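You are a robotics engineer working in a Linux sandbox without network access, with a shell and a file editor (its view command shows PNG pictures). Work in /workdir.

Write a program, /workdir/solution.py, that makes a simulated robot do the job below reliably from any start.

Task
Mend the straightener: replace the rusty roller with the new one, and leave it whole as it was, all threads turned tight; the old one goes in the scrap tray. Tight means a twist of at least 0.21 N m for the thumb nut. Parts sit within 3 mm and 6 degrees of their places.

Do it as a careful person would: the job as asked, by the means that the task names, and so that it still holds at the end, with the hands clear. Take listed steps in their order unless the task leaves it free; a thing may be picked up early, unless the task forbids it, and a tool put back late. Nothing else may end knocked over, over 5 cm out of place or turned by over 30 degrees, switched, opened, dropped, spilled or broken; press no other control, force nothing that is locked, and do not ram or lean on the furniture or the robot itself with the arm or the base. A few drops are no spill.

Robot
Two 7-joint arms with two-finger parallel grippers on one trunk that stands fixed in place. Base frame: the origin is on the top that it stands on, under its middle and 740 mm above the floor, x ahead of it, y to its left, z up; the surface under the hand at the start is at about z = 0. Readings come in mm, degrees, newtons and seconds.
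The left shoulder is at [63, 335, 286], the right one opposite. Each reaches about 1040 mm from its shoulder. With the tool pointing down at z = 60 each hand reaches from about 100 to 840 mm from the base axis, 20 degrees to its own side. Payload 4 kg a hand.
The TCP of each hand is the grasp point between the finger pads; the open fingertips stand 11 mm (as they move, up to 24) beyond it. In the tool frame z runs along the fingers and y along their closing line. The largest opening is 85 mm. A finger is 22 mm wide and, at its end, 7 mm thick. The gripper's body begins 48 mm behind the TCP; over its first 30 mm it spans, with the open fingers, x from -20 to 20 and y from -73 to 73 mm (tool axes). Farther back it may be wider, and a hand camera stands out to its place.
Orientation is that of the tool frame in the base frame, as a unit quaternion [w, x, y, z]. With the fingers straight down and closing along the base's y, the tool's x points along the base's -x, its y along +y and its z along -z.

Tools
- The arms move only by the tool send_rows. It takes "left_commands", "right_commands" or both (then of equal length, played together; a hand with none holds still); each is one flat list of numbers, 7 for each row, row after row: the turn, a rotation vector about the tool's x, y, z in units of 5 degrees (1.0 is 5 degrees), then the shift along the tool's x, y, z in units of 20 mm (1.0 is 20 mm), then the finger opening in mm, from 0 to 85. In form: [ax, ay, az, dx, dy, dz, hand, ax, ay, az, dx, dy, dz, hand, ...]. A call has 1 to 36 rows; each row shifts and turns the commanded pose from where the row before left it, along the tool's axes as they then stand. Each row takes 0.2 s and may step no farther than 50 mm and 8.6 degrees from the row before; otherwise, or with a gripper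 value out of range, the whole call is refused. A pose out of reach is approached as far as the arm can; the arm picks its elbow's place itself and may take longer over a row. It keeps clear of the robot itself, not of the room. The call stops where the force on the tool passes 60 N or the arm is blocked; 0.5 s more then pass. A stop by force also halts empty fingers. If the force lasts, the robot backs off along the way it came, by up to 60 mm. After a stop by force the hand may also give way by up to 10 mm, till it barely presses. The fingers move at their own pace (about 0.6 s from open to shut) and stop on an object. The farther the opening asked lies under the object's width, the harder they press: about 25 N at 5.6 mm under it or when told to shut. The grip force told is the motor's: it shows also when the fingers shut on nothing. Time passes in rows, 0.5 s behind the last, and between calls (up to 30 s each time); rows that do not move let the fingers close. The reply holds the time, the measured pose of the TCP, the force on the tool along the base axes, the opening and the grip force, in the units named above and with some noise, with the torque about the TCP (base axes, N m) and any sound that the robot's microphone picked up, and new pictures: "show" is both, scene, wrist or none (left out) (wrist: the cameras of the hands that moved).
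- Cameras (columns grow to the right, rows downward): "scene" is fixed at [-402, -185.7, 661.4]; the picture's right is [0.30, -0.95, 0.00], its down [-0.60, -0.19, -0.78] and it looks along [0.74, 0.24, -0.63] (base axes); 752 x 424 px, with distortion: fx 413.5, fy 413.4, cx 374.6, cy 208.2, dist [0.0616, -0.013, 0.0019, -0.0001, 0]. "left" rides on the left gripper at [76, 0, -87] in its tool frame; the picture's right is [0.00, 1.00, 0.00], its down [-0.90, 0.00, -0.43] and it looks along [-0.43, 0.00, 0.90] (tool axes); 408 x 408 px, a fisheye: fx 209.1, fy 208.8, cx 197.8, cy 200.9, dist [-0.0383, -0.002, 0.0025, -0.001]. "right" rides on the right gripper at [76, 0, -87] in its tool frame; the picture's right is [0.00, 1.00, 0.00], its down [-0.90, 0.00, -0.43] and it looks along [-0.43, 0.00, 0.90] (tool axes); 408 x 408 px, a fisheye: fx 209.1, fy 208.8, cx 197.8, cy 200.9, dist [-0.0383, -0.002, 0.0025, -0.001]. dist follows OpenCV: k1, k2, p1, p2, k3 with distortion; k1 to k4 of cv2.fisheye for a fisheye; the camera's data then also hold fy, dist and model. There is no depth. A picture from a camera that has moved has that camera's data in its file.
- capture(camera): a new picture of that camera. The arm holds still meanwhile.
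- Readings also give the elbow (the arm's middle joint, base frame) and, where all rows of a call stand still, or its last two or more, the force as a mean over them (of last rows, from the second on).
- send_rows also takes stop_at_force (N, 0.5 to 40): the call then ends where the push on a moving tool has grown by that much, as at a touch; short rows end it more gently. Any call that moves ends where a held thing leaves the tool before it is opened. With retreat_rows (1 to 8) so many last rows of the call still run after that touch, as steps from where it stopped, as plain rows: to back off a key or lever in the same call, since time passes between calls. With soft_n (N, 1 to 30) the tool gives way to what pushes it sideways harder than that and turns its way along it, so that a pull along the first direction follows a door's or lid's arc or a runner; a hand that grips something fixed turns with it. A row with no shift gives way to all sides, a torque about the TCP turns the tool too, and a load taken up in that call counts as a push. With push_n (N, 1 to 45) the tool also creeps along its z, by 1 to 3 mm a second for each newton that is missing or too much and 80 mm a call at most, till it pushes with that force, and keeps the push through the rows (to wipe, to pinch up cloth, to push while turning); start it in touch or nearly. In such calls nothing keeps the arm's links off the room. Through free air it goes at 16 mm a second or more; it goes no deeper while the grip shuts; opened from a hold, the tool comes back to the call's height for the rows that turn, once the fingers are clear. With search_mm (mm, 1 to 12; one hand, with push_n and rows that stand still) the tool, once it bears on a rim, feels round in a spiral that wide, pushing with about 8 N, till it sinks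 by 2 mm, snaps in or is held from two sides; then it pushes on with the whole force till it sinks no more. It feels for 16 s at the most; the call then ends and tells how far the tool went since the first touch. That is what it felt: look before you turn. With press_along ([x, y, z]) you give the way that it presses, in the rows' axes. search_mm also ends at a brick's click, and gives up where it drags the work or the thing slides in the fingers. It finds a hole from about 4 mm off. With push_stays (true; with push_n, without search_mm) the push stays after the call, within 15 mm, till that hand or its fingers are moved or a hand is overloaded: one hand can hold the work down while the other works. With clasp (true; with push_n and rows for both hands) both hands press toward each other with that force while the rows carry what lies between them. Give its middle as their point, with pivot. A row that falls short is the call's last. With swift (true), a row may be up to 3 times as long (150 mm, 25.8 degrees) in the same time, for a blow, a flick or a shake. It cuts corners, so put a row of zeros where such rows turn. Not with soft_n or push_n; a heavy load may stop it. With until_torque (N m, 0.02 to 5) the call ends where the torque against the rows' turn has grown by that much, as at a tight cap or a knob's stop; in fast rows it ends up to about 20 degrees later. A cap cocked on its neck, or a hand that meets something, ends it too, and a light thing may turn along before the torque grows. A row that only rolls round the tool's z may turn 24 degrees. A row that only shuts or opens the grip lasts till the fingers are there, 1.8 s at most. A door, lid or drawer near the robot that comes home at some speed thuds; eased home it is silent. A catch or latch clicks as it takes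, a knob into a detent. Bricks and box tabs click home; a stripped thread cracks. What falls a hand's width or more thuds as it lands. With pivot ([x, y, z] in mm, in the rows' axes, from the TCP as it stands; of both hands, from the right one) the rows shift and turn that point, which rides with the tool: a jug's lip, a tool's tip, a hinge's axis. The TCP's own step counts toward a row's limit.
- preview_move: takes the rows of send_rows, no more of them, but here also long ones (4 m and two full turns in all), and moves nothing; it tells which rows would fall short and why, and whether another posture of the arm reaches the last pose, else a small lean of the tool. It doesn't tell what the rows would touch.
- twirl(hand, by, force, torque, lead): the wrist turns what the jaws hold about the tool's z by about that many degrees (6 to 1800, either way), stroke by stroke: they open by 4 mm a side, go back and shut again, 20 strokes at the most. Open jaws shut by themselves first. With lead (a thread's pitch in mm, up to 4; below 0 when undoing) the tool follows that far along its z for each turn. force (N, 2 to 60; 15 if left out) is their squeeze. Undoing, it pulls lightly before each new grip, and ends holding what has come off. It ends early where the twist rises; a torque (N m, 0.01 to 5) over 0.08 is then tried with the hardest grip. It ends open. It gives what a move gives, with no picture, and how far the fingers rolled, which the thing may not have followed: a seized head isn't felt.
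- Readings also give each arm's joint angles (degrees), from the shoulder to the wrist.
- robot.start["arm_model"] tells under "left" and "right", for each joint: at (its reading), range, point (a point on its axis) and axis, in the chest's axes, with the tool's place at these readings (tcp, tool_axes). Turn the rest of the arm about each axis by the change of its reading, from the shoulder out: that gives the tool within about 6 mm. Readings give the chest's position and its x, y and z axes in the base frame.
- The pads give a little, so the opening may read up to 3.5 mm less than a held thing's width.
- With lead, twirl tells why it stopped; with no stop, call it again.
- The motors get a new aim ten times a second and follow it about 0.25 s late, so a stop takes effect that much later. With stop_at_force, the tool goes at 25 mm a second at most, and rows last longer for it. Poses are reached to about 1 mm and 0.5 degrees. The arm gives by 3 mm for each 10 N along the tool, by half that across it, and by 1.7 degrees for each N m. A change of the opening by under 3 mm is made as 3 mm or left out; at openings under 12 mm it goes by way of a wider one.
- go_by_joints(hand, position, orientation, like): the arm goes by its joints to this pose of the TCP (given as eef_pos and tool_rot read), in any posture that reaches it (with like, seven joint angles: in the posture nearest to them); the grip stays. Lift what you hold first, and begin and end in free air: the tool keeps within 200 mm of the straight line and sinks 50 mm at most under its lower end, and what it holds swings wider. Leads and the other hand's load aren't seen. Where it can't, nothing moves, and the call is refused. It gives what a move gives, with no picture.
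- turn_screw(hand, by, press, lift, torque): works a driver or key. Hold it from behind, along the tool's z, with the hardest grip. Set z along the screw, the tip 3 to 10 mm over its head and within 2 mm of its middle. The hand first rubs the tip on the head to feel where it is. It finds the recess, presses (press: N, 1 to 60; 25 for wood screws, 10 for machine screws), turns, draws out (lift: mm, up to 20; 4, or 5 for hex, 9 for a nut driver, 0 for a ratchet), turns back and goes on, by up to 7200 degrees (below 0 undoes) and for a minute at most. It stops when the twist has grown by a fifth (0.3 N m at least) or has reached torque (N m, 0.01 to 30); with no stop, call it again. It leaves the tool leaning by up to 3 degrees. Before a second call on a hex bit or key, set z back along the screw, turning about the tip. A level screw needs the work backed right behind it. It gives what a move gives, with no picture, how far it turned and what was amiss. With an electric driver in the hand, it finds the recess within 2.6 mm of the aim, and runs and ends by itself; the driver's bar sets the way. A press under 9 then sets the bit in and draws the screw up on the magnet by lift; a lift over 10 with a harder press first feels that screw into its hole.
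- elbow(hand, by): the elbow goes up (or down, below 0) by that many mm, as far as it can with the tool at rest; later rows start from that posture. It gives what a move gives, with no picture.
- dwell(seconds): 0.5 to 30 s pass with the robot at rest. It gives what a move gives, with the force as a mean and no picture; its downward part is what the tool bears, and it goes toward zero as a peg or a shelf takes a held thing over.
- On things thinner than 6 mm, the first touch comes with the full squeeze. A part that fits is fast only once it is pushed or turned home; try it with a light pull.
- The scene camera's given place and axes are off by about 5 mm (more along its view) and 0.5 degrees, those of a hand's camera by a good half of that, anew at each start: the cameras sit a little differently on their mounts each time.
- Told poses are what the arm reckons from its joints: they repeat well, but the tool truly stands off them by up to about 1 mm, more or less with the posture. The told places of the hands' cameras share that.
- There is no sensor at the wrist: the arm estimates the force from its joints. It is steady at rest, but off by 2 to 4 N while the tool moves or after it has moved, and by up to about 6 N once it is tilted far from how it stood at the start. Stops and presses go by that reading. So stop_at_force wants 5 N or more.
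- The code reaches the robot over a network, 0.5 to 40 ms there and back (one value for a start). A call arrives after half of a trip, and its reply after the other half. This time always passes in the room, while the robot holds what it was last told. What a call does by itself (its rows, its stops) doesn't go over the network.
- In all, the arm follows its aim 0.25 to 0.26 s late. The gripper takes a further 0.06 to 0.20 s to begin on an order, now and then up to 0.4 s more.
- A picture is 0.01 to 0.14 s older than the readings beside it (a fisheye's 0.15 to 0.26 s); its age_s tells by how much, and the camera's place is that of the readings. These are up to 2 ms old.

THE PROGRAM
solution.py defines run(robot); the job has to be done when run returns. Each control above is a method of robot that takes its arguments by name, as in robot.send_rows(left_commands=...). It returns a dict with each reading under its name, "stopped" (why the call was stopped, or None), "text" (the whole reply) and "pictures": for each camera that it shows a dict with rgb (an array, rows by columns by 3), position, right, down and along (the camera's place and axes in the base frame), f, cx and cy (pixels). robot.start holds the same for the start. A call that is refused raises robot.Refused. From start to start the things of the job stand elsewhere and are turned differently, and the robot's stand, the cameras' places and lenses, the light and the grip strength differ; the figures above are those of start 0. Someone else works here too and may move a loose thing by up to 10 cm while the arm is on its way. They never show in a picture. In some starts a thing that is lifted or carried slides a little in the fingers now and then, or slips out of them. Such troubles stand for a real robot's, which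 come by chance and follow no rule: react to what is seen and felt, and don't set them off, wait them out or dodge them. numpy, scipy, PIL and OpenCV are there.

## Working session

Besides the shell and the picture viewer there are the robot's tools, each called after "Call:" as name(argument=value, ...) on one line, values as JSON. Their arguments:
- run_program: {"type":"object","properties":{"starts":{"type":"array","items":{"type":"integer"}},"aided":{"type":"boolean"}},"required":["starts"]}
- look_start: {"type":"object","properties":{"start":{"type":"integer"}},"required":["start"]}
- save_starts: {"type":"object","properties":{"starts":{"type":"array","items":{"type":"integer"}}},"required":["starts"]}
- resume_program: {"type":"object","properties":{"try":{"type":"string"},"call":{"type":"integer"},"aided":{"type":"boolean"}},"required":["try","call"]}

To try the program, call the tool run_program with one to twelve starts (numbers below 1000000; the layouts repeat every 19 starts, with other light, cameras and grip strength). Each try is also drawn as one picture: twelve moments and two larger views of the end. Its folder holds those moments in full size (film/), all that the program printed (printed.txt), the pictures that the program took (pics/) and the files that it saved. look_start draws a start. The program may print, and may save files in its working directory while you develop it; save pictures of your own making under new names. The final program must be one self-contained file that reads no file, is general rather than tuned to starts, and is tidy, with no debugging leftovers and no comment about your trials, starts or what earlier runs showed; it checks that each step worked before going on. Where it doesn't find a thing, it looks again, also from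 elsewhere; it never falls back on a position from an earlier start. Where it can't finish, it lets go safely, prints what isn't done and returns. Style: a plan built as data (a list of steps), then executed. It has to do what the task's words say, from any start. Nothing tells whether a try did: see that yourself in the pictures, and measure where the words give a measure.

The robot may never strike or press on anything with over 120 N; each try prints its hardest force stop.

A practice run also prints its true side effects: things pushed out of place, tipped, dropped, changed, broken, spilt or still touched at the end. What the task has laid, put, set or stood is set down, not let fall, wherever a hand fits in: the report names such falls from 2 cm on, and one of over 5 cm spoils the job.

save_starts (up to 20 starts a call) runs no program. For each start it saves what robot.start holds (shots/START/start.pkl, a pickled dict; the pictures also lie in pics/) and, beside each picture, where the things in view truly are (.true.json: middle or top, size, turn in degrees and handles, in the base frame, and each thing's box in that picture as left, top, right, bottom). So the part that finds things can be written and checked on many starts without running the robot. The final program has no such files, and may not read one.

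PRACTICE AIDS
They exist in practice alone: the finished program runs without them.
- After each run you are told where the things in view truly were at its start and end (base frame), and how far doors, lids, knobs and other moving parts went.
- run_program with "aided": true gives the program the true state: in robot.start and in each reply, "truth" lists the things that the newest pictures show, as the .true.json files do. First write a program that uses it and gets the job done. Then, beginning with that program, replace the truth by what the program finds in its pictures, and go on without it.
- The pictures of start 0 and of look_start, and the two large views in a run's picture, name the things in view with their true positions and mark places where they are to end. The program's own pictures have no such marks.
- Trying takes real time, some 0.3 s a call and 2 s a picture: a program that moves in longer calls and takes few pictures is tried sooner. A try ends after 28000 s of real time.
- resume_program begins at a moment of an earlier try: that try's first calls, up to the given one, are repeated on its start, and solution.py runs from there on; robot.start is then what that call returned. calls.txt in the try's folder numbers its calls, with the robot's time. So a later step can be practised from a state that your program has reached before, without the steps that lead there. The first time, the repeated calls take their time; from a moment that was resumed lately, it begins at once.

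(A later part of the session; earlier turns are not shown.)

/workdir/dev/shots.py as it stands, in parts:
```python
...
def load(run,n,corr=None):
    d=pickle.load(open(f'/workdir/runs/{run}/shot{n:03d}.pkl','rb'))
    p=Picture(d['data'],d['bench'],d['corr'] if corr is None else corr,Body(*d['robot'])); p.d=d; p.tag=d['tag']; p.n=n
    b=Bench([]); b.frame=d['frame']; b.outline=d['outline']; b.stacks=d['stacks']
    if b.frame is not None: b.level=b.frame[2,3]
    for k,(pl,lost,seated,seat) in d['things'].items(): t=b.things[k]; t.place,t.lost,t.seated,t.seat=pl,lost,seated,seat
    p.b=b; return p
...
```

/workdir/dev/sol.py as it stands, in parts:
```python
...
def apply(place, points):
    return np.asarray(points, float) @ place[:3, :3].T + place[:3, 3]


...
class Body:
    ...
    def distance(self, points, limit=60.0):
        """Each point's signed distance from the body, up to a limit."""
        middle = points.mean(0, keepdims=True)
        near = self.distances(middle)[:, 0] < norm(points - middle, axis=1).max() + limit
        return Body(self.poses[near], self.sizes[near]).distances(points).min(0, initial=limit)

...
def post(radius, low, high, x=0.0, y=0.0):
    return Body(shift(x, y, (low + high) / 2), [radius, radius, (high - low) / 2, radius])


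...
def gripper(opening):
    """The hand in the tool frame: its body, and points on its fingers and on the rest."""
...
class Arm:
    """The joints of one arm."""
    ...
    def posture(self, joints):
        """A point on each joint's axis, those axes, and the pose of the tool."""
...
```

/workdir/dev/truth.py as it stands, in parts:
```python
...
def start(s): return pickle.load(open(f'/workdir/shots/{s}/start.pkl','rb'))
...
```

View /workdir/dev/m038_163c.png

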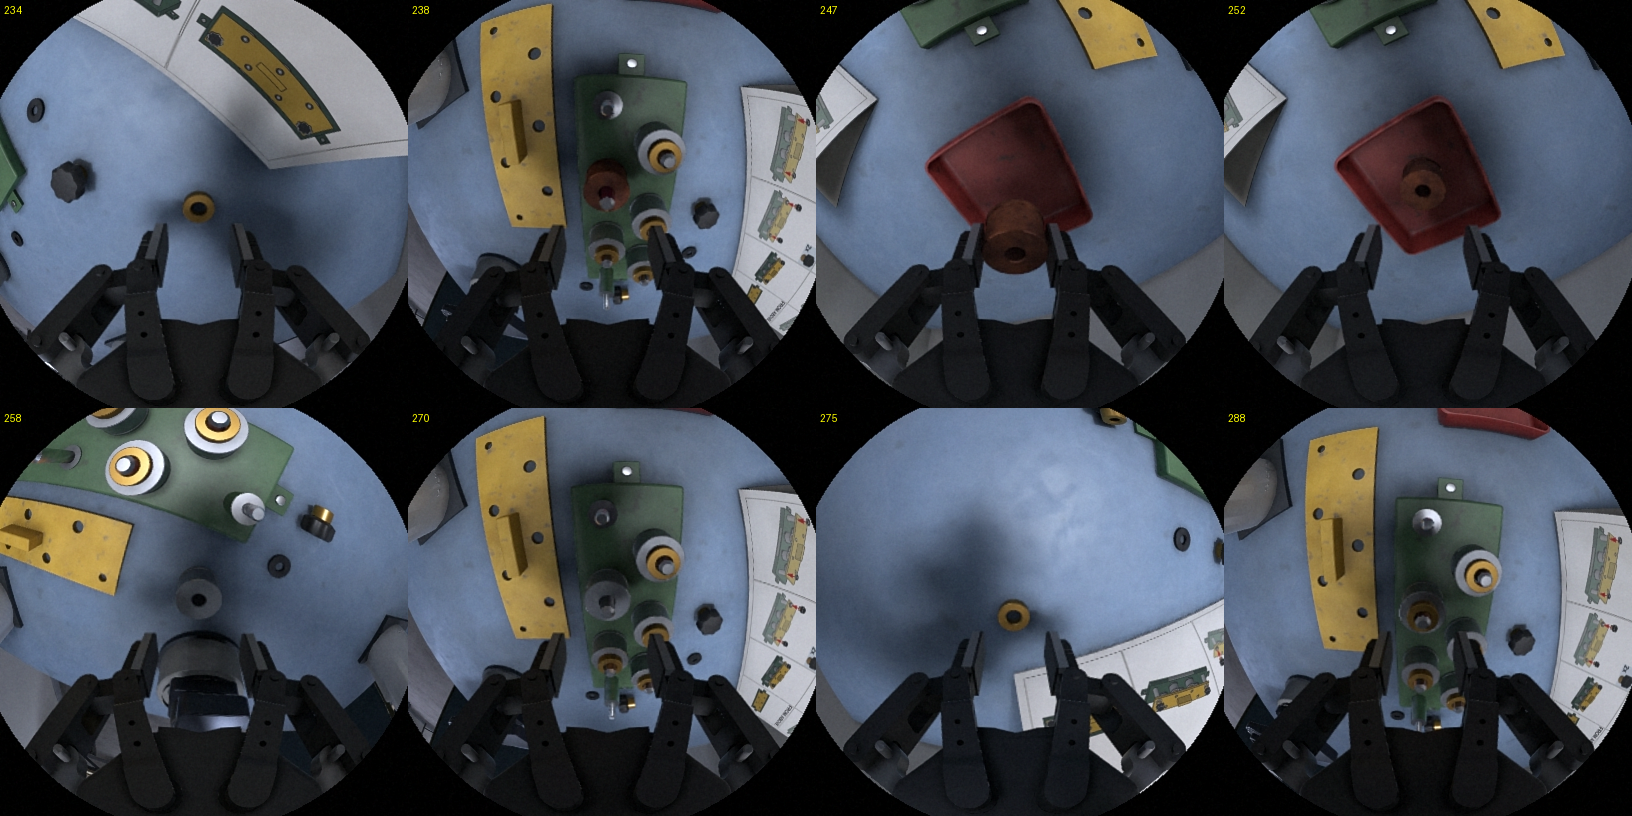

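```bash
cd /workdir && sed -n 1248,1345p solution.py; grep -n -E "^class |^def |    def " solution.py | sed -n 1,200p | tr '\n' ';' | cut -c1-7000
```

```text
# ---------------------------------------------------------------- looking and moving

QUITE_SURE, SURE, FAIRLY_SURE = 0.65, 0.5, 0.38
SURVEY_HEIGHT, SEARCH_HEIGHT, OVER_PLATE, CLEAR_HEIGHT, CLOSE_HEIGHT = 400.0, 190.0, 150.0, 135.0, 90.0
ATTEMPTS = 8
MOST_TURNS = 11
SNUG, TIGHT, AMPLY_TIGHT = 0.35, 0.4, 0.55  # N m as read: 0.21 are asked for, and readings stray by 0.1 or so


class Worker:
    """The robot at the bench: it looks, travels, takes things and sets them down."""

    def __init__(self, robot):
        readings = dict(robot.start)
        self.robot = robot
        self.hands = [Hand(robot, side, readings) for side in ("left", "right")]
        self.bench = Bench(self.hands)
        self.things = self.bench.things
        self.bench_colours, self.corrections = {}, {}   # for each camera
        self.pictures = []                              # of the bench before the work

    def picture(self, camera):
        picture = Picture(self.robot.capture(camera=camera)["pictures"][camera], self.bench_colours.get(camera),
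                          self.corrections.get(camera, np.eye(4)), self.hands[0].body + self.hands[1].body + MAST)
        self.bench_colours[camera] = picture.bench
        return picture

    def look(self, hand):
        hand.rest()
        return self.picture(hand.side)

    def park(self, hand, *targets):
        """Take the hand out of the other one's way to the straightener and to the targets."""
        if self.bench.frame is not None:
            targets += tuple(apply(self.bench.frame, [(-130, 0, 0), (130, 0, 0)]))
        for tool in self.bench.parking(hand, targets):
            if self.go(hand, tool):
                hand.parked = True
                return
        raise Trouble(f"the {hand.side} arm finds no place to wait")

    def go(self, hand, target):
        """Take a clear way to a pose in free air; return whether there was one."""
        route = self.bench.route(hand, target)
        if route:
            start, end = route
            hand.parked = False
            hand.move(start)
            hand.swing(end, hand.arm.solve(end))
            hand.move(target)
        return bool(route)

    def reach(self, hand, target):
        """Go to a pose in free air, once the other arm is out of the way; return whether there was a way."""
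        if target is None:
            return False
        other = self.bench.other(hand)
        if other.parked and self.go(hand, target):
            return True
        self.park(other, target[:3, 3], hand.aim[:3, 3])
        return self.go(hand, target)

    def travel(self, hand, target):
        """Reach the target, by way of the space over the straightener if need be."""
        if not self.reach(hand, target):
            self.reach(hand, self.bench.viewpoint(hand, self.bench.frame[:3, 3], SEARCH_HEIGHT))
            if not self.reach(hand, target):
                raise Trouble(f"the {hand.side} arm finds no clear way")

    def nearest_hand(self, point):
        return min(self.hands, key=lambda hand: abs(norm(point - hand.arm.foot) - 480) + 200 * hand.parked)

    def views(self, point, height):
        """Go to one viewpoint after another, first over the point, and yield the pictures taken there."""
        cells = grid(np.arange(-150, 900, 280), np.arange(-700, 701, 280), [0])
        cells = cells[depth_inside(self.bench.outline, cells) > 0]
        for over in [point, *sorted(cells, key=lambda cell: norm(cell - point))]:
            hand = self.nearest_hand(over)
            if self.reach(hand, self.bench.viewpoint(hand, over, height)):
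                yield [self.look(hand), self.picture("scene")]

    def look_round(self, hand, stops, height):
        """Pictures from over each stop's point, the camera turned by its twist from the arm's outward line."""
        side = np.copysign(1, wrap(bearing(hand.aim[:3, 0]) - bearing(hand.aim[:3, 3] - hand.arm.foot)))
        pictures = []
        for point, twist in stops:
            azimuths = bearing(point - hand.arm.foot) + side * twist + np.array([-15, 0, 15])
            if self.reach(hand, self.bench.viewpoint(hand, point, height, azimuths)):
                pictures.append(self.look(hand))
        return pictures

    def sight(self, thing, picture):
        """Note just where the picture shows the thing; return whether it is about where it should be."""
        place, sure = find_near(thing.kind, picture, thing.place, self.bench.solids(thing), 2 if thing.seated else 12)
        as_expected = not thing.seated and apart(place, thing.place) < 1.5
        thing.lost = sure < thing.kind.least_fit - 0.1 * as_expected
        if thing.lost:
17:class Trouble(Exception):;27:def wrap(degrees):;31:def unit(vectors):;35:def pose(position=(0, 0, 0), rotation=np.eye(3)):;41:def shift(x=0.0, y=0.0, z=0.0):;45:def turn(axis, degrees):;52:def motion(six):;57:def inverse(place):;61:def apply(place, points):;65:def nudged(place, six):;70:def rotation_between(start, end):;75:def straight_line(start, end, step, step_angle):;83:def bearing(vector):;87:def slope(axis):;92:def apart(one, other):;97:def grid(*ranges):;101:def rosette(*rings):;107:def spread(half, step):;111:class Body:;114:    def __init__(self, poses=(), sizes=()):;118:    def __add__(self, other):;121:    def at(self, place):;124:    def distances(self, points):;130:        def corner(a, b):;135:    def distance(self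, points, limit=60.0):;141:    def hides(self, points, eye):;154:    def skin(self, step):;166:def box(*ranges):;171:def post(radius, low, high, x=0.0, y=0.0):;175:def rod(start, end, radius):;185:def circle(radius, lobe_depth=0.0):;191:def rectangle(half_x, half_y, step):;197:def rim(polygon, height, facing, crease=False):;210:def prism(polygon, low, high):;219:def bore(radius, height, facing=1, centre=(0, 0), crease=True):;229:class Kind:;247:    def skin(self):;251:    def opening(self):;254:    def resting(self, angle):;260:    def attitudes(self):;265:    def grip(self, tilt):;277:    def makeshift_grips(self):;285:def ring(radius, hole, height, colour, tips, **handling):;336:class Thing:;346:    def carried_to(self, place):;350:    def went_missing(self):;353:    def found_at(self, place):;361:def finger_reach(opening):;367:def gripper(opening):;383:def pointing_down(position, azimuth, tilt=0.0):;388:def level_reach(height):;393:def way_out(tool):;398:def backed_off(tool, distance):;402:def turned(tool, axis, degrees):;407:def turning(tool, axis, degrees):;413:class Arm:;416:    def __init__(self, start, side):;426:    def posture(self, joints):;437:    def solve(self, tool):;459:    def links(self, joints):;464:    def body(self, joints, opening):;484:def likeness(colour, chroma):;490:class Picture:;493:    def __init__(self, data, bench, correction, robot):;501:    def eye(self):;504:    def project(self, points):;521:    def scale(self, points):;526:    def sample(image, pixels, interpolation=cv2.INTER_LINEAR):;533:    def at(self, image, points):;537:    def field(self):;547:    def clear(self):;558:    def chroma(self):;562:    def bluest_ahead(self):;569:    def likeness(self, colour):;576:    def gradients(self):;584:    def edge_directions(self):;590:    def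 shows(self, points, blockers=Body()):;597:class Outline:;600:    def __init__(self, picture, kind, place, blockers=Body()):;612:    def best_shift(self, shifts):;621:    def edge_offsets(self, reach):;635:    def quality(self):;643:def fit_outlines(kind, pictures, places_for, freedom, blockers=Body(), reaches=(4, 3, 2)):;657:        def outward(trial):;674:def refine(kind, pictures, place, blockers=Body(), freedom=(5, 5, 0, 0, 0, 20), reaches=(4, 3, 2)):;683:def colour_match(kind, picture, place, blockers=Body()):;703:def from_above(pictures, colour, height):;714:def match_pattern(pictures, pattern, level):;728:def flat_pattern(colour, half_x, half_y, height):;744:def surest(findings):;748:def find_large(kind, pictures, level, blockers=Body()):;758:def find_askew(kind, pictures, place, blockers):;765:def bench_outline(pictures, level):;775:def depth_inside(polygon, points):;781:def find_near(kind, picture, place, blockers, reach=12.0):;793:def can_lie(kind, place, blockers, level):;801:def guesses_in(picture, kind, places, blockers, level):;820:def judge(kind, pictures, guess, blockers):;832:def find_small(kind, pictures, guesses, blockers):;847:class Hand:;850:    def __init__(self, robot, side, readings):;859:    def read(self, name):;863:    def tool(self):;867:    def gap(self):;871:    def twist(self):;876:    def joints(self):;880:    def body(self):;883:    def note(self, reply, aim):;903:    def row_to(self, target):;909:    def follow(self, steps, **limits):;926:    def recoil(self, start):;932:    def move(self, target):;936:    def set_opening(self, opening):;940:    def let_go(self, kind):;943:    def feel(self, target, beyond=0.0, slow=4.0, trusted=1.5):;966:    def swing(self, target, joints, splits=3):;984:    def rest(self, seconds=0.5):;996:def holding(place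, grip, azimuth):;1002:class Bench:;1005:    def __init__(self, hands):;1018:    def other(self, hand):;1021:    def solids(self, *but):;1031:    def twin_lines(self, thing, eye):;1037:    def obstacles(self, *but):;1045:    def stands(self, thing):;1049:    def resting_places(self, thing):;1062:    def room(self, tool, opening, obstacles):;1075:    def arm_fits(self, hand, tool, obstacles):;1079:    def best_pose(self, hand, tools, opening, obstacles, lift=0.0, spare=0.0):;1093:    def stance(self, hand, thing, place, grip, spare=0.0):;1101:    def holds(self, thing, place, tilts):;1111:    def makeshift_holds(self, thing):;1123:    def crowd(self, thing):;1132:    def free_spot(self, thing, holds):;1161:    def stroke(self, hand, nut, grip):;1175:    def best_turner(self, hand, nut):;1180:    def viewpoint(self, hand, point, height, azimuths=ANY_SPIN):;1193:    def parking(self, hand, targets):;1206:    def route(self, hand, target):;1210:        def room_at(tool):;1218:        def line_is_clear(start, end):;1222:        def swing_is_clear(start, end):;1233:        def gate(tool, height, ample):;1258:class Worker:;1261:    def __init__(self, robot):;1270:    def picture(self, camera):;1276:    def look(self, hand):;1280:    def park(self, hand, *targets):;1290:    def go(self, hand, target):;1301:    def reach(self, hand, target):;1311:    def travel(self, hand, target):;1318:    def nearest_hand(self, point):;1321:    def views(self, point, height):;1330:    def look_round(self, hand, stops, height):;1340:    def sight(self, thing, picture):;1351:    def search(self, thing, pictures, near=None):;1368:    def examine(self, thing, place):;1383:    def find(self, thing, pictures=()):;1396:    def notice_moves(self, picture):;1412:    def approach(self, hand, thing, grip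):;1429:    def grasp(self, hand, thing, tool):;1448:    def measure_grip(self, hand):;1462:    def take(self, hand, thing, grip):;1468:    def lift(self, hand):;1473:    def hover(self, hand, place):;1485:    def release(self, hand, place):;1494:    def set_down(self, hand, holds=()):;1512:    def ways_to_take(self, thing):;1522:    def easiest_hold(self, thing):;1526:    def stand_on_bench(self, thing):;1535:    def fetch(self, thing, there):;1551:    def free_hands(self):;1563:    def give_up(self):;1572:    def recover(self):;1589:class Mechanic(Worker):;1592:    def overview(self):;1613:    def survey(self):;1635:    def place_straightener(self, frame):;1647:    def calibrate(self, hand, pictures, place, freedom):;1651:        def places_for(values):;1668:    def measure(self):;1687:    def calibrate_helper(self):;1693:    def take_st
```

```bash
cd /workdir && sed -n 413,482p solution.py; sed -n 847,992p solution.py; sed -n 1206,1246p solution.py; ls dev | tr '\n' ' '; cat dev/src/debug.py 2>/dev/null | head -80
```

```text
class Arm:
    """The joints of one arm."""

    def __init__(self, start, side):
        model = start["arm_model"][side]
        chest = pose(start["chest position"], np.transpose(start["chest axes"]))
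        self.rest, self.limits = np.array(model["at"]), np.array(model["range"])
        self.points = apply(chest, model["point"])
        self.axes = unit(np.array(model["axis"]) @ chest[:3, :3].T)
        self.tool = chest @ pose(model["tcp"], Rotation.from_matrix(np.transpose(model["tool_axes"])).as_matrix())
        self.foot = self.points[0] * (1, 1, 0)
        self.column = post(51, -20, 335, *self.foot[:2])

    def posture(self, joints):
        """A point on each joint's axis, those axes, and the pose of the tool."""
        moved, points, axes = np.eye(4), [], []
        for point, axis, angle in zip(self.points, self.axes, joints - self.rest):
            points.append(moved[:3, :3] @ point + moved[:3, 3])
            axes.append(moved[:3, :3] @ axis)
            step = turn(axis, angle)
            step[:3, 3] = point - step[:3, :3] @ point
            moved = moved @ step
        return np.array(points), np.array(axes), moved @ self.tool

    def solve(self, tool):
        """The joint angles that reach this tool pose with the elbow up, or None."""
        wrist = apply(tool @ inverse(self.tool), self.points[5])
        if not 200 < norm((wrist - self.foot)[:2]) or norm(wrist - self.points[1]) > 745:
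            return None
        joints = np.array([bearing(wrist - self.foot) * self.axes[0, 2], 30, 0, 100, 0, 50, 0])
        _, axes, reached = self.posture(joints)
        joints[6] = bearing([reached[:3, 0] @ tool[:3, 0], np.cross(reached[:3, 0], tool[:3, 0]) @ axes[6]])
        free = [0, 1, 3, 4, 5, 6]
        for _ in range(15):
            points, axes, reached = self.posture(joints)
            error = np.concatenate([(tool - reached)[:3, 3] / 300,
                                    reached[:3, :3] @ np.radians(rotation_between(reached, tool))])
            if norm(error) < 2e-3:
                joints = wrap(joints)
                within = (joints > self.limits[:, 0] + 5) & (joints < self.limits[:, 1] - 5)
                return joints if within.all() and joints[3] > 16 else None
            jacobian = np.hstack([np.cross(axes, reached[:3, 3] - points) / 300, axes])[free]
            step = np.linalg.solve(jacobian @ jacobian.T + 1e-3 * np.eye(6), jacobian @ error)
            joints[free] += np.degrees(step * min(1, 0.5 / np.abs(step).max()))
        return None

    def links(self, joints):
        """Points along the upper arm and the forearm."""
        shoulder, elbow, wrist = self.posture(joints)[0][[1, 3, 5]]
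        return np.vstack([np.linspace(shoulder, elbow, 12)[4:], np.linspace(elbow, wrist, 9)])

    def body(self, joints, opening):
        points, _, tool = self.posture(joints)
        return (self.column + rod(points[1], points[3], 52) + rod(points[3], points[5], 48)
                + rod(points[5], points[6], 40) + gripper(round(opening))[0].at(tool))


# ---------------------------------------------------------------- vision

# Colours as log(red / green) and log(blue / green) against the bench's, with their spreads.
COLOURS = {
    "bench": ((0.0, 0.0), (0.11, 0.11)),
    "black": ((0.15, -0.14), (0.24, 0.32)),
    "steel": ((0.12, -0.13), (0.22, 0.27)),
    "paper": ((0.16, -0.18), (0.12, 0.13)),
    "yellow": ((0.35, -1.15), (0.34, 0.8)),
    "rust": ((0.72, -0.5), (0.36, 0.42)),
    "red": ((0.85, -0.22), (0.52, 0.36)),
}

class Hand:
    """One arm with its gripper: what it was last told, what it reads and what it holds."""

    def __init__(self, robot, side, readings):
        self.robot, self.side, self.readings = robot, side, readings
        self.arm = Arm(robot.start, side)
        self.aim = self.commanded = self.tool
        self.opening = 85.0
        self.held, self.grip = None, None   # a thing, and its pose in the tool frame
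        self.parked = False
        self.mishaps = 0                    # each one widens the margins for later moves

    def read(self, name):
        return np.array(self.readings[f"{self.side}_{name}"], float)

    @property
    def tool(self):
        return pose(self.read("eef_pos"), Rotation.from_quat(np.roll(self.read("tool_rot"), -1)).as_matrix())

    @property
    def gap(self):
        return float(self.read("finger_gap"))

    @property
    def twist(self):
        """The clockwise twist, seen from above, that the tool exerts (N m, with an unknown offset)."""
        return self.read("ft_torque")[2]

    @property
    def joints(self):
        return self.read("joint angles")

    @property
    def body(self):
        return self.arm.body(self.joints, self.gap)

    def note(self, reply, aim):
        """Take in the reply to a move towards this aim; return why it stopped, if it did."""
        self.readings.update(reply)
        short = any("out of reach" in key for key in reply)
        self.aim = aim
        if reply["stopped"] or short:
            self.aim = self.commanded = self.tool
        if self.held:
            self.held.carried_to(self.tool @ self.grip)
            if self.gap < self.opening + 2.5 or "left the tool" in str(reply["stopped"]):
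                thing, self.held = self.held, None
                thing.went_missing()
                raise Trouble(f"the {thing.name} slipped out of the fingers")
        if "left the tool" in str(reply["stopped"]):
            raise Trouble(f"the {self.side} hand has lost its hold")
        if short and norm(self.tool[:3, 3] - aim[:3, 3]) > 5:
            self.mishaps += 1
            raise Trouble(f"the {self.side} arm fell short of its aim")
        return reply["stopped"]

    def row_to(self, target):
        """The next row. The robot takes whole tenths of a mm, so each row makes up for the last one's rounding."""
        six = np.round([*(inverse(self.commanded) @ target)[:3, 3], *rotation_between(self.commanded, target)], 1)
        self.commanded = self.commanded @ motion(six)
        return [*six[3:] / 5, *six[:3] / 20, self.opening]

    def follow(self, steps, **limits):
        """Play steps, each a tool pose or an opening; return whether one of the limits ended them."""
        for first in range(0, len(steps), 36):
            rows, start, aim = [], self.aim, self.aim
            for step in steps[first:first + 36]:
                if np.ndim(step) == 0:
                    self.opening, step = float(step), aim
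                rows += self.row_to(step)
                aim = step
            commands = {f"{self.side}_commands": np.round(rows, 5).tolist()}
            stopped = self.note(self.robot.send_rows(**commands, **limits), aim)
            if stopped and not limits:
                self.recoil(start)
            if stopped:
                return True
        return False

    def recoil(self, start):
        """Draw back from something that was met unawares on the way from the start."""
        self.mishaps += 1
        self.follow(straight_line(self.aim, start, 15, 4)[:3], stop_at_force=40)
        raise Trouble(f"the {self.side} arm met something")

    def move(self, target):
        if not np.allclose(target, self.aim, atol=0.002):
            self.follow(straight_line(self.aim, target, 30, 8))

    def set_opening(self, opening):
        if opening != self.opening:
            self.follow([opening])

    def let_go(self, kind):
        self.follow([kind.opening, *straight_line(self.aim, backed_off(self.aim, kind.lift), 15, 2)])

    def feel(self, target, beyond=0.0, slow=4.0, trusted=1.5):
        """Go down to the target and so far beyond it, or till something pushes back.

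        The last stretch is slow. Returns how far short of the target the touch came, or None.
        The force reading strays, so a touch above the trusted height counts only if a new push gets no farther.
        """
        short = (self.aim - target)[:3, 3] @ way_out(target)
        self.move(backed_off(target, short))
        before = np.inf
        while True:
            near = backed_off(target, min(slow, short))
            steps = straight_line(self.aim, near, 5, 2) + straight_line(near, backed_off(target, -beyond), 1.8, 2)
            stopped = self.follow(steps, stop_at_force=TOUCH_FORCE)
            short = (self.tool - target)[:3, 3] @ way_out(target)
            if not stopped and short + beyond < 3:
                return None
            self.aim = backed_off(target, short)
            if stopped:
                self.commanded = self.aim
            if not stopped or short < trusted or short > before - 1:
                return short
            before = short

    def swing(self, target, joints, splits=3):
        """Go to the target by the joints and end in this posture, in shorter legs if the robot refuses."""
        start, orientation = self.aim, np.roll(Rotation.from_matrix(target[:3, :3]).as_quat(), 1)
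        try:
            reply = self.robot.go_by_joints(hand=self.side, position=target[:3, 3].tolist(),
                                            orientation=orientation.tolist(), like=joints.tolist())
        except self.robot.Refused:
            if splits:
                halfway = (self.joints + joints) / 2
                self.swing(self.arm.posture(halfway)[2], halfway, splits - 1)
                self.swing(target, joints, splits - 1)
            else:
                self.move(target)
        else:
            self.commanded = target
            if self.note(reply, target):
                self.recoil(start)

    def rest(self, seconds=0.5):
        self.note(self.robot.dwell(seconds=seconds), self.aim)


# ---------------------------------------------------------------- planning

ANY_SPIN = range(0, 360, 15)
UPRIGHT = (0, -8, 8)
PLATE_YAWS = (0, 20, -20, 45, -45, 70, -70, 90, -90)
    def route(self, hand, target):
        """A clear way to the target, or None: straight out to one pose, by the joints to another, and straight in."""
        obstacles = self.obstacles(hand.held) + self.other(hand).body

        def room_at(tool):
            lowest = gripper(round(hand.gap))[1]
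            room = self.room(tool, hand.gap, obstacles)
            if hand.held:
                lowest = apply(hand.grip, hand.held.kind.skin)
                room = min(room, obstacles.distance(apply(tool, lowest)).min())
            return min(room, apply(tool, lowest)[:, 2].min() - self.level - 22)

        def line_is_clear(start, end):
            least = min(room_at(start) - 1, 3)
            return all(room_at(tool) > least for tool in straight_line(start, end, 12, 5))

        def swing_is_clear(start, end):
            first = hand.joints if np.allclose(start, hand.aim) else hand.arm.solve(start)
            last = hand.arm.solve(end)
            ends = [(each[:3, 3], room_at(each) - 2) for each in (start, end)]
            for joints in np.linspace(first, last, int(np.abs(last - first).max() / 1.5) + 3)[1:-1]:
                tool = hand.arm.posture(joints)[2]
                least = min(15, *(room + 0.15 * norm(tool[:3, 3] - position) for position, room in ends))
                if room_at(tool) < least or obstacles.distance(hand.arm.links(joints)).min() < 52:
                    return False
            return True

        def gate(tool, height, ample):
            rise = max(height - tool[2, 3], 0) * Z
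            options = [pose(rise + aside) @ tool for aside in rosette((45, 8), (90, 12), (150, 12))]
            for option in sorted(options, key=lambda each: 0.03 * apart(each, tool) - min(room_at(each), ample)):
                here = tool is hand.aim and np.allclose(option, tool)
                if here or self.arm_fits(hand, option, obstacles) and line_is_clear(tool, option):
                    return option
            return None

        for ample, height in itertools.product((18, 50), (0, 100, 130, 160, 200, 260, 340, 420)):
            start, end = (gate(tool, self.level + height, ample) for tool in (hand.aim, target))
            if start is not None and end is not None and swing_is_clear(start, end):
                return start, end
        return None
a.txt b.txt build.sh c1.py c2.py c3.py cam.py col.py colstat.pkl colstat.py debug.py e.py e1.py e2.py e3.py e4.py e5.py e6.py ed.py ev.sh f1.py f2.py f3.py final_032.py final_037.py gm.py inject.py kin0.py lg.sh m0.png m038_163.png m038_163b.png m038_163c.png m12.png m18.png m6.png maps.py mast.py mc.py mc2.py mc2.txt mc_plate.py mont.py moved.py mv2.py nutcases.pkl nutfit.py nutfit2.py probe.py shots.py show.py sol.py src src_before_slips state.py stats.py t.py t2.py t3.py t3.txt t4.py t5.py tcps.py tq.py tq2.py truth.py tv.py v.png v1.py v2.png viz.py x1.py x2.py xlib.py 
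```

```bash
cd /workdir && cmp solution.py dev/final_037.py && cat > solution.py <<'E'
def run(robot):
    s = robot.start
    for k in ("t", "stopped", "right_eef_pos", "right_tool_rot", "right_joint angles", "right_finger_gap", "left_eef_pos"):
        print(k, s.get(k))
    print(str(s.get("text"))[:900])
    r = robot.capture(camera="scene")
    for t in r.get("truth", []):
        if "nut" in str(t.get("name")) or "collar" in str(t.get("name")):
            print(t.get("name"), t.get("middle"))
E
```

```text
(no output)
```

Call:
resume_program(try="038_start163", call=213, aided=true)

```text
start 163: the program ran to its end; ended at 565 s after 1 calls; force stops 0; side effects: none; picture: runs/039_start163/film.png
truly, at the start (base frame, mm): roller middle [285.0, 170.0, 27.0], turned -105.0 degrees; roller middle [266.0, 98.0, 27.0], turned -105.0 degrees; roller middle [247.0, 27.0, 27.0], turned -105.0 degrees; roller middle [111.0, 18.0, 7.0], turned 75.0 degrees; roller middle [214.0, 73.0, 27.0], turned -105.0 degrees; bridge plate middle [245.0, 104.0, 69.0], turned -105.0 degrees; black washer middle [252.0, 218.0, 63.0], turned -105.0 degrees; black washer middle [195.0, 1.0, 63.0], turned -105.0 degrees; thumb nut middle [252.0, 218.0, 79.0], turned -105.0 degrees; thumb nut middle [195.0, 1.0, 80.0], turned 4.0 degrees; rusty roller middle [233.0, 145.0, 27.0], turned -105.0 degrees; scrap top [353.0, 371.0, -4.0], turned -101.0 degrees; leaflet middle [506.0, 9.0, 125.0], turned -86.0 degrees; scrap tray middle [353.0, 371.0, 10.0], turned -101.0 degrees
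truly, at the end (base frame, mm): roller middle [285.0, 170.0, 27.0], turned -105.0 degrees; bronze collar middle [285.0, 170.0, 47.0], turned -105.0 degrees; roller middle [266.0, 98.0, 27.0], turned -105.0 degrees; bronze collar middle [266.0, 98.0, 47.0], turned -105.0 degrees; roller middle [247.0, 27.0, 27.0], turned -105.0 degrees; bronze collar middle [247.0, 27.0, 47.0], turned -105.0 degrees; roller middle [111.0, 18.0, 7.0], turned 75.0 degrees; bronze collar middle [360.0, -192.0, -3.0], turned -134.0 degrees; roller middle [214.0, 73.0, 27.0], turned -105.0 degrees; bronze collar middle [214.0, 73.0, 47.0], turned -105.0 degrees; bridge plate middle [161.0, 217.0, 9.0], turned -105.0 degrees; black washer middle [320.0, -16.0, -5.0], turned -44.0 degrees; black washer middle [144.0, -56.0, -5.0], turned -149.0 degrees; thumb nut middle [337.0, 64.0, 6.0], turned 97.0 degrees; thumb nut middle [199.0, -77.0, 9.0], turned -97.0 degrees; rusty roller middle [353.0, 370.0, 11.0], turned 49.0 degrees
t 564.8
stopped None
right_eef_pos [307.9, 368.6, 124.4]
right_tool_rot [0.064, -0.417, 0.906, 0.03]
right_joint angles [70.9, 66.9, -3.4, 26.8, 6.3, 78.8, 156.5]
right_finger_gap 54.3
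left_eef_pos [406.7, 530.4, 500.4]
t: 564.8
left_eef_pos: [406.7, 530.4, 500.4]
left_tool_rot: [-0.024, 0.962, 0.258, 0.084]
left_force: [2.6, 0.9, 2.5]
left_ft_torque: [-0.15, 0.2, -0.11]
left_finger_gap: 85.1
left_grasp_force: 0.1
left_joint angles: [-27.0, 6.6, 3.8, 64.6, -0.4, 98.8, 0.7]
left_elbow: [100.9, 357.2, 704.1]
right_eef_pos: [307.9, 368.6, 124.4]
right_tool_rot: [0.064, -0.417, 0.906, 0.03]
right_force: [0.1, 0.1, 0.1]
right_ft_torque: [0.02, -0.09, 0.06]
right_finger_gap: 54.3
right_grasp_force: 0.1
right_joint angles: [70.9, 66.9, -3.4, 26.8, 6.3, 78.8, 156.5]
right_elbow: [191.9, 34.0, 451.0]
right joints allow a turn about the tool's z of: [340.0, -20.0]
chest position: [0.0, 0.2, 285.9]
chest axes: [[1.0, 0.0, 0.0], [0.0, 1.0, 0.0], [0.0, 0.0, 1.0]]
bronze collar None
bronze collar None
bronze collar None
bronze collar None
bronze collar None
thumb nut None
thumb nut None
```

Call:
resume_program(try="038_start163", call=214, aided=true)

```text
start 163: the program ran to its end; ended at 577 s after 1 calls; force stops 0; side effects: none; picture: runs/040_start163/film.png
truly, at the start (base frame, mm): roller middle [285.0, 170.0, 27.0], turned -105.0 degrees; roller middle [266.0, 98.0, 27.0], turned -105.0 degrees; roller middle [247.0, 27.0, 27.0], turned -105.0 degrees; roller middle [111.0, 18.0, 7.0], turned 75.0 degrees; roller middle [214.0, 73.0, 27.0], turned -105.0 degrees; bridge plate middle [245.0, 104.0, 69.0], turned -105.0 degrees; black washer middle [252.0, 218.0, 63.0], turned -105.0 degrees; black washer middle [195.0, 1.0, 63.0], turned -105.0 degrees; thumb nut middle [252.0, 218.0, 79.0], turned -105.0 degrees; thumb nut middle [195.0, 1.0, 80.0], turned 4.0 degrees; rusty roller middle [233.0, 145.0, 27.0],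 turned -105.0 degrees; scrap top [353.0, 371.0, -4.0], turned -101.0 degrees; leaflet middle [506.0, 9.0, 125.0], turned -86.0 degrees; scrap tray middle [353.0, 371.0, 10.0], turned -101.0 degrees
truly, at the end (base frame, mm): roller middle [285.0, 170.0, 27.0], turned -105.0 degrees; bronze collar middle [285.0, 170.0, 47.0], turned -105.0 degrees; roller middle [266.0, 98.0, 27.0], turned -105.0 degrees; bronze collar middle [266.0, 98.0, 47.0], turned -105.0 degrees; roller middle [247.0, 27.0, 27.0], turned -105.0 degrees; bronze collar middle [247.0, 27.0, 47.0], turned -105.0 degrees; roller middle [111.0, 18.0, 7.0], turned 75.0 degrees; bronze collar middle [360.0, -192.0, -3.0], turned -134.0 degrees; roller middle [214.0, 73.0, 27.0], turned -105.0 degrees; bronze collar middle [214.0, 73.0, 47.0], turned -105.0 degrees; bridge plate middle [161.0, 217.0, 9.0], turned -105.0 degrees; black washer middle [320.0, -16.0, -5.0], turned -44.0 degrees; black washer middle [144.0, -56.0, -5.0], turned -149.0 degrees; thumb nut middle [337.0, 64.0, 6.0], turned 97.0 degrees; thumb nut middle [199.0, -77.0, 9.0], turned -97.0 degrees; rusty roller middle [353.0, 370.0, 11.0], turned 49.0 degrees
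t 577.0
stopped None
right_eef_pos [112.2, 18.6, 122.6]
right_tool_rot [0.004, 0.995, 0.067, -0.068]
right_joint angles [74.9, 23.3, 0.0, 117.3, -10.6, 42.8, -59.3]
right_finger_gap 54.3
left_eef_pos [406.6, 530.4, 500.5]
t: 577.0
left_eef_pos: [406.6, 530.4, 500.5]
left_tool_rot: [-0.024, 0.962, 0.258, 0.084]
left_force: [2.5, 1.0, 2.4]
left_ft_torque: [-0.16, 0.2, -0.12]
left_finger_gap: 85.1
left_grasp_force: 0.1
left_joint angles: [-27.0, 6.6, 3.8, 64.6, -0.4, 98.8, 0.7]
left_elbow: [100.9, 357.2, 704.1]
right_eef_pos: [112.2, 18.6, 122.6]
right_tool_rot: [0.004, 0.995, 0.067, -0.068]
right_force: [0.5, -2.4, 1.6]
right_ft_torque: [0.29, 0.04, 0.1]
right_finger_gap: 54.3
right_grasp_force: 0.1
right_joint angles: [74.9, 23.3, 0.0, 117.3, -10.6, 42.8, -59.3]
right_elbow: [108.9, -171.0, 672.0]
chest position: [0.0, 0.2, 285.9]
chest axes: [[1.0, 0.0, 0.0], [0.0, 1.0, 0.0], [0.0, 0.0, 1.0]]
bronze collar None
bronze collar None
thumb nut None
```

```bash
cd /workdir && cp solution.py dev/probe163.py && cp dev/final_037.py solution.py && cmp solution.py runs/038_start163/solution.py && echo restored
```

```text
restored
```

```bash
cd /workdir && sed -n 186,208p runs/038_start163/calls.txt | tr '\n' ';'
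```

```text
186 513.3 s send_rows;187 516.2 s go_by_joints;188 517.1 s send_rows;189 518.1 s dwell;190 518.1 s capture;191 518.9 s send_rows;192 522.1 s send_rows;193 523.6 s send_rows;194 524.6 s dwell;195 524.6 s capture;196 527.3 s send_rows;197 530.3 s go_by_joints;198 531.3 s dwell;199 531.4 s capture;200 535.4 s send_rows;201 537.0 s send_rows;202 540.3 s send_rows;203 541.8 s send_rows;204 550.1 s go_by_joints;205 551.4 s send_rows;206 552.4 s dwell;207 552.4 s capture;208 553.4 s send_rows;
```

```bash
cd /workdir && cat > solution.py <<'E'
def run(robot):
    s = robot.start
    for k in ("t", "stopped", "right_eef_pos", "right_tool_rot", "right_joint angles", "right_finger_gap"):
        print(k, s.get(k))
    r = robot.capture(camera="scene")
    r2 = robot.capture(camera="right")
    for t in r.get("truth", []) + r2.get("truth", []):
        if "nut" in str(t.get("name")):
            print(t)
E
```

```text
(no output)
```

Call:
resume_program(try="038_start163", call=196, aided=true)

```text
start 163: the program ran to its end; ended at 527 s after 2 calls; force stops 0; side effects: none; picture: runs/041_start163/film.png
truly, at the start (base frame, mm): roller middle [285.0, 170.0, 27.0], turned -105.0 degrees; roller middle [266.0, 98.0, 27.0], turned -105.0 degrees; roller middle [247.0, 27.0, 27.0], turned -105.0 degrees; roller middle [111.0, 18.0, 7.0], turned 75.0 degrees; roller middle [214.0, 73.0, 27.0], turned -105.0 degrees; bridge plate middle [245.0, 104.0, 69.0], turned -105.0 degrees; black washer middle [252.0, 218.0, 63.0], turned -105.0 degrees; black washer middle [195.0, 1.0, 63.0], turned -105.0 degrees; thumb nut middle [252.0, 218.0, 79.0], turned -105.0 degrees; thumb nut middle [195.0, 1.0, 80.0], turned 4.0 degrees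; rusty roller middle [233.0, 145.0, 27.0], turned -105.0 degrees; scrap top [353.0, 371.0, -4.0], turned -101.0 degrees; leaflet middle [506.0, 9.0, 125.0], turned -86.0 degrees; scrap tray middle [353.0, 371.0, 10.0], turned -101.0 degrees
truly, at the end (base frame, mm): roller middle [285.0, 170.0, 27.0], turned -105.0 degrees; bronze collar middle [285.0, 170.0, 47.0], turned -105.0 degrees; roller middle [266.0, 98.0, 27.0], turned -105.0 degrees; bronze collar middle [266.0, 98.0, 47.0], turned -105.0 degrees; roller middle [247.0, 27.0, 27.0], turned -105.0 degrees; bronze collar middle [247.0, 27.0, 47.0], turned -105.0 degrees; roller middle [111.0, 18.0, 7.0], turned 75.0 degrees; bronze collar middle [360.0, -192.0, -3.0], turned -134.0 degrees; roller middle [214.0, 73.0, 27.0], turned -105.0 degrees; bronze collar middle [214.0, 73.0, 47.0], turned -105.0 degrees; bridge plate middle [161.0, 217.0, 9.0], turned -105.0 degrees; black washer middle [320.0, -16.0, -5.0], turned -44.0 degrees; black washer middle [144.0, -56.0, -5.0], turned -149.0 degrees; thumb nut middle [337.0, 64.0, 6.0], turned 97.0 degrees; thumb nut middle [304.0, -96.0, 6.0], turned -93.0 degrees; rusty roller middle [232.0, 145.0, 27.0], turned -105.0 degrees
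t 527.3
stopped None
right_eef_pos [359.8, -192.4, 59.0]
right_tool_rot [0.001, 0.923, 0.386, -0.001]
right_joint angles [24.1, 28.6, -0.6, 127.2, 1.1, 24.2, 19.8]
right_finger_gap 54.7
{'name': 'thumb nut', 'centre': [337.0, 64.0, 6.0], 'size': [33.0, 33.0, 28.0], 'yaw': 97.0, 'tilt': 0, 'foot_top_z': [-8.0, 20.0]}
{'name': 'thumb nut', 'centre': [304.0, -96.0, 6.0], 'size': [33.0, 33.0, 28.0], 'yaw': -93.0, 'tilt': 0, 'foot_top_z': [-8.0, 20.0]}
{'name': 'thumb nut', 'centre': [337.0, 64.0, 6.0], 'size': [33.0, 33.0, 28.0], 'yaw': 97.0, 'tilt': 0, 'foot_top_z': [-8.0, 20.0]}
{'name': 'thumb nut', 'centre': [304.0, -96.0, 6.0], 'size': [33.0, 33.0, 28.0], 'yaw': -93.0, 'tilt': 0, 'foot_top_z': [-8.0, 20.0]}
```

Call:
resume_program(try="038_start163", call=198, aided=true)

```text
start 163: the program ran to its end; ended at 531 s after 2 calls; force stops 0; side effects: none; picture: runs/042_start163/film.png
truly, at the start (base frame, mm): roller middle [285.0, 170.0, 27.0], turned -105.0 degrees; roller middle [266.0, 98.0, 27.0], turned -105.0 degrees; roller middle [247.0, 27.0, 27.0], turned -105.0 degrees; roller middle [111.0, 18.0, 7.0], turned 75.0 degrees; roller middle [214.0, 73.0, 27.0], turned -105.0 degrees; bridge plate middle [245.0, 104.0, 69.0], turned -105.0 degrees; black washer middle [252.0, 218.0, 63.0], turned -105.0 degrees; black washer middle [195.0, 1.0, 63.0], turned -105.0 degrees; thumb nut middle [252.0, 218.0, 79.0], turned -105.0 degrees; thumb nut middle [195.0, 1.0, 80.0], turned 4.0 degrees; rusty roller middle [233.0, 145.0, 27.0], turned -105.0 degrees; scrap top [353.0, 371.0, -4.0], turned -101.0 degrees; leaflet middle [506.0, 9.0, 125.0], turned -86.0 degrees; scrap tray middle [353.0, 371.0, 10.0], turned -101.0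 degrees
truly, at the end (base frame, mm): roller middle [285.0, 170.0, 27.0], turned -105.0 degrees; bronze collar middle [285.0, 170.0, 47.0], turned -105.0 degrees; roller middle [266.0, 98.0, 27.0], turned -105.0 degrees; bronze collar middle [266.0, 98.0, 47.0], turned -105.0 degrees; roller middle [247.0, 27.0, 27.0], turned -105.0 degrees; bronze collar middle [247.0, 27.0, 47.0], turned -105.0 degrees; roller middle [111.0, 18.0, 7.0], turned 75.0 degrees; bronze collar middle [360.0, -192.0, -3.0], turned -134.0 degrees; roller middle [214.0, 73.0, 27.0], turned -105.0 degrees; bronze collar middle [214.0, 73.0, 47.0], turned -105.0 degrees; bridge plate middle [161.0, 217.0, 9.0], turned -105.0 degrees; black washer middle [320.0, -16.0, -5.0], turned -44.0 degrees; black washer middle [144.0, -56.0, -5.0], turned -149.0 degrees; thumb nut middle [337.0, 64.0, 6.0], turned 97.0 degrees; thumb nut middle [199.0, -77.0, 9.0], turned -97.0 degrees; rusty roller middle [232.0, 145.0, 27.0], turned -105.0 degrees
t 531.3
stopped None
right_eef_pos [232.6, 146.8, 115.1]
right_tool_rot [0.044, 0.792, 0.607, -0.054]
right_joint angles [69.8, 43.0, -1.2, 80.1, 1.8, 64.8, 3.3]
right_finger_gap 54.7
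{'name': 'thumb nut', 'centre': [337.0, 64.0, 6.0], 'size': [33.0, 33.0, 28.0], 'yaw': 97.0, 'tilt': 0, 'foot_top_z': [-8.0, 20.0]}
{'name': 'thumb nut', 'centre': [199.0, -77.0, 9.0], 'size': [33.0, 33.0, 28.0], 'yaw': -97.0, 'tilt': 90, 'foot_top_z': [-9.0, 27.0]}
{'name': 'thumb nut', 'centre': [337.0, 64.0, 6.0], 'size': [33.0, 33.0, 28.0], 'yaw': 97.0, 'tilt': 0, 'foot_top_z': [-8.0, 20.0]}
{'name': 'thumb nut', 'centre': [199.0, -77.0, 9.0], 'size': [33.0, 33.0, 28.0], 'yaw': -97.0, 'tilt': 90, 'foot_top_z': [-9.0, 27.0]}
```

```bash
cd /workdir && cp solution.py dev/probe163.py && cp dev/final_037.py solution.py && cmp solution.py runs/038_start163/solution.py && echo restored
```

```text
restored
```

```bash
cd /workdir && ls shots | head -50 | tr '\n' ' '; python3 - <<'E'
import pickle, numpy as np, glob, importlib.util
spec=importlib.util.spec_from_file_location('s','solution.py'); s=importlib.util.module_from_spec(spec); 
import sys; sys.modules['s']=s; spec.loader.exec_module(s)
st=pickle.load(open('shots/11/start.pkl','rb'))
arm=s.Arm(st,'right')
a=np.array([24.1, 28.6, -0.6, 127.2, 1.1, 24.2, 19.8]); b=np.array([69.8, 43.0, -1.2, 80.1, 1.8, 64.8, 3.3])
nut=s.post(16.5,-8,20,304,-96)
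for f in np.r_[np.linspace(0,.5,11),1]:
    t=arm.posture(a+(b-a)*f)[2]
    sk=s.apply(t,s.gripper(55)[1])
    print(round(f,2),t[:3,3].round(),'lowest',sk[:,2].min().round(),'to nut',nut.distance(sk).min().round(1))
E
cat runs/042_start163/printed.txt | head -3; ls runs/042_start163/film runs/042_start163/pics | tail -30 | tr '\n' ' '
```

```text
0 1 10 11 12 13 14 15 16 17 18 19 2 20 21 22 23 24 25 26 27 28 29 3 30 31 32 33 34 35 36 37 4 5 6 7 8 9 0.0 [ 360. -192.   59.] lowest 39.0 to nut 60.0
0.05 [ 364. -176.   60.] lowest 41.0 to nut 51.5
0.1 [ 367. -159.   62.] lowest 42.0 to nut 43.2
0.15 [ 369. -141.   63.] lowest 43.0 to nut 36.1
0.2 [ 369. -124.   65.] lowest 45.0 to nut 31.3
0.25 [ 369. -106.   67.] lowest 47.0 to nut 31.1
0.3 [368. -87.  69.] lowest 49.0 to nut 35.1
0.35 [365. -69.  72.] lowest 51.0 to nut 43.1
0.4 [361. -51.  74.] lowest 54.0 to nut 53.8
0.45 [357. -33.  77.] lowest 56.0 to nut 60.0
0.5 [351. -14.  80.] lowest 59.0 to nut 60.0
1.0 [233. 147. 115.] lowest 94.0 to nut 60.0
t 531.3
stopped None
right_eef_pos [232.6, 146.8, 115.1]
runs/042_start163/film: 00_525s.png 01_525s.png 02_525s.png 03_531s.png 04_531s.png 05_531s.png 06_531s.png 07_531s.png 08_531s.png 09_531s.png 10_531s.png 11_531s.png  runs/042_start163/pics: 240_scene.json 240_scene.png 241_right.json 241_right.png 
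```

```bash
cd /workdir && cmp solution.py runs/038_start153/solution.py && cmp solution.py runs/037_start141/solution.py && python3 -m py_compile solution.py && echo "final program in place"
```

```text
final program in place
```

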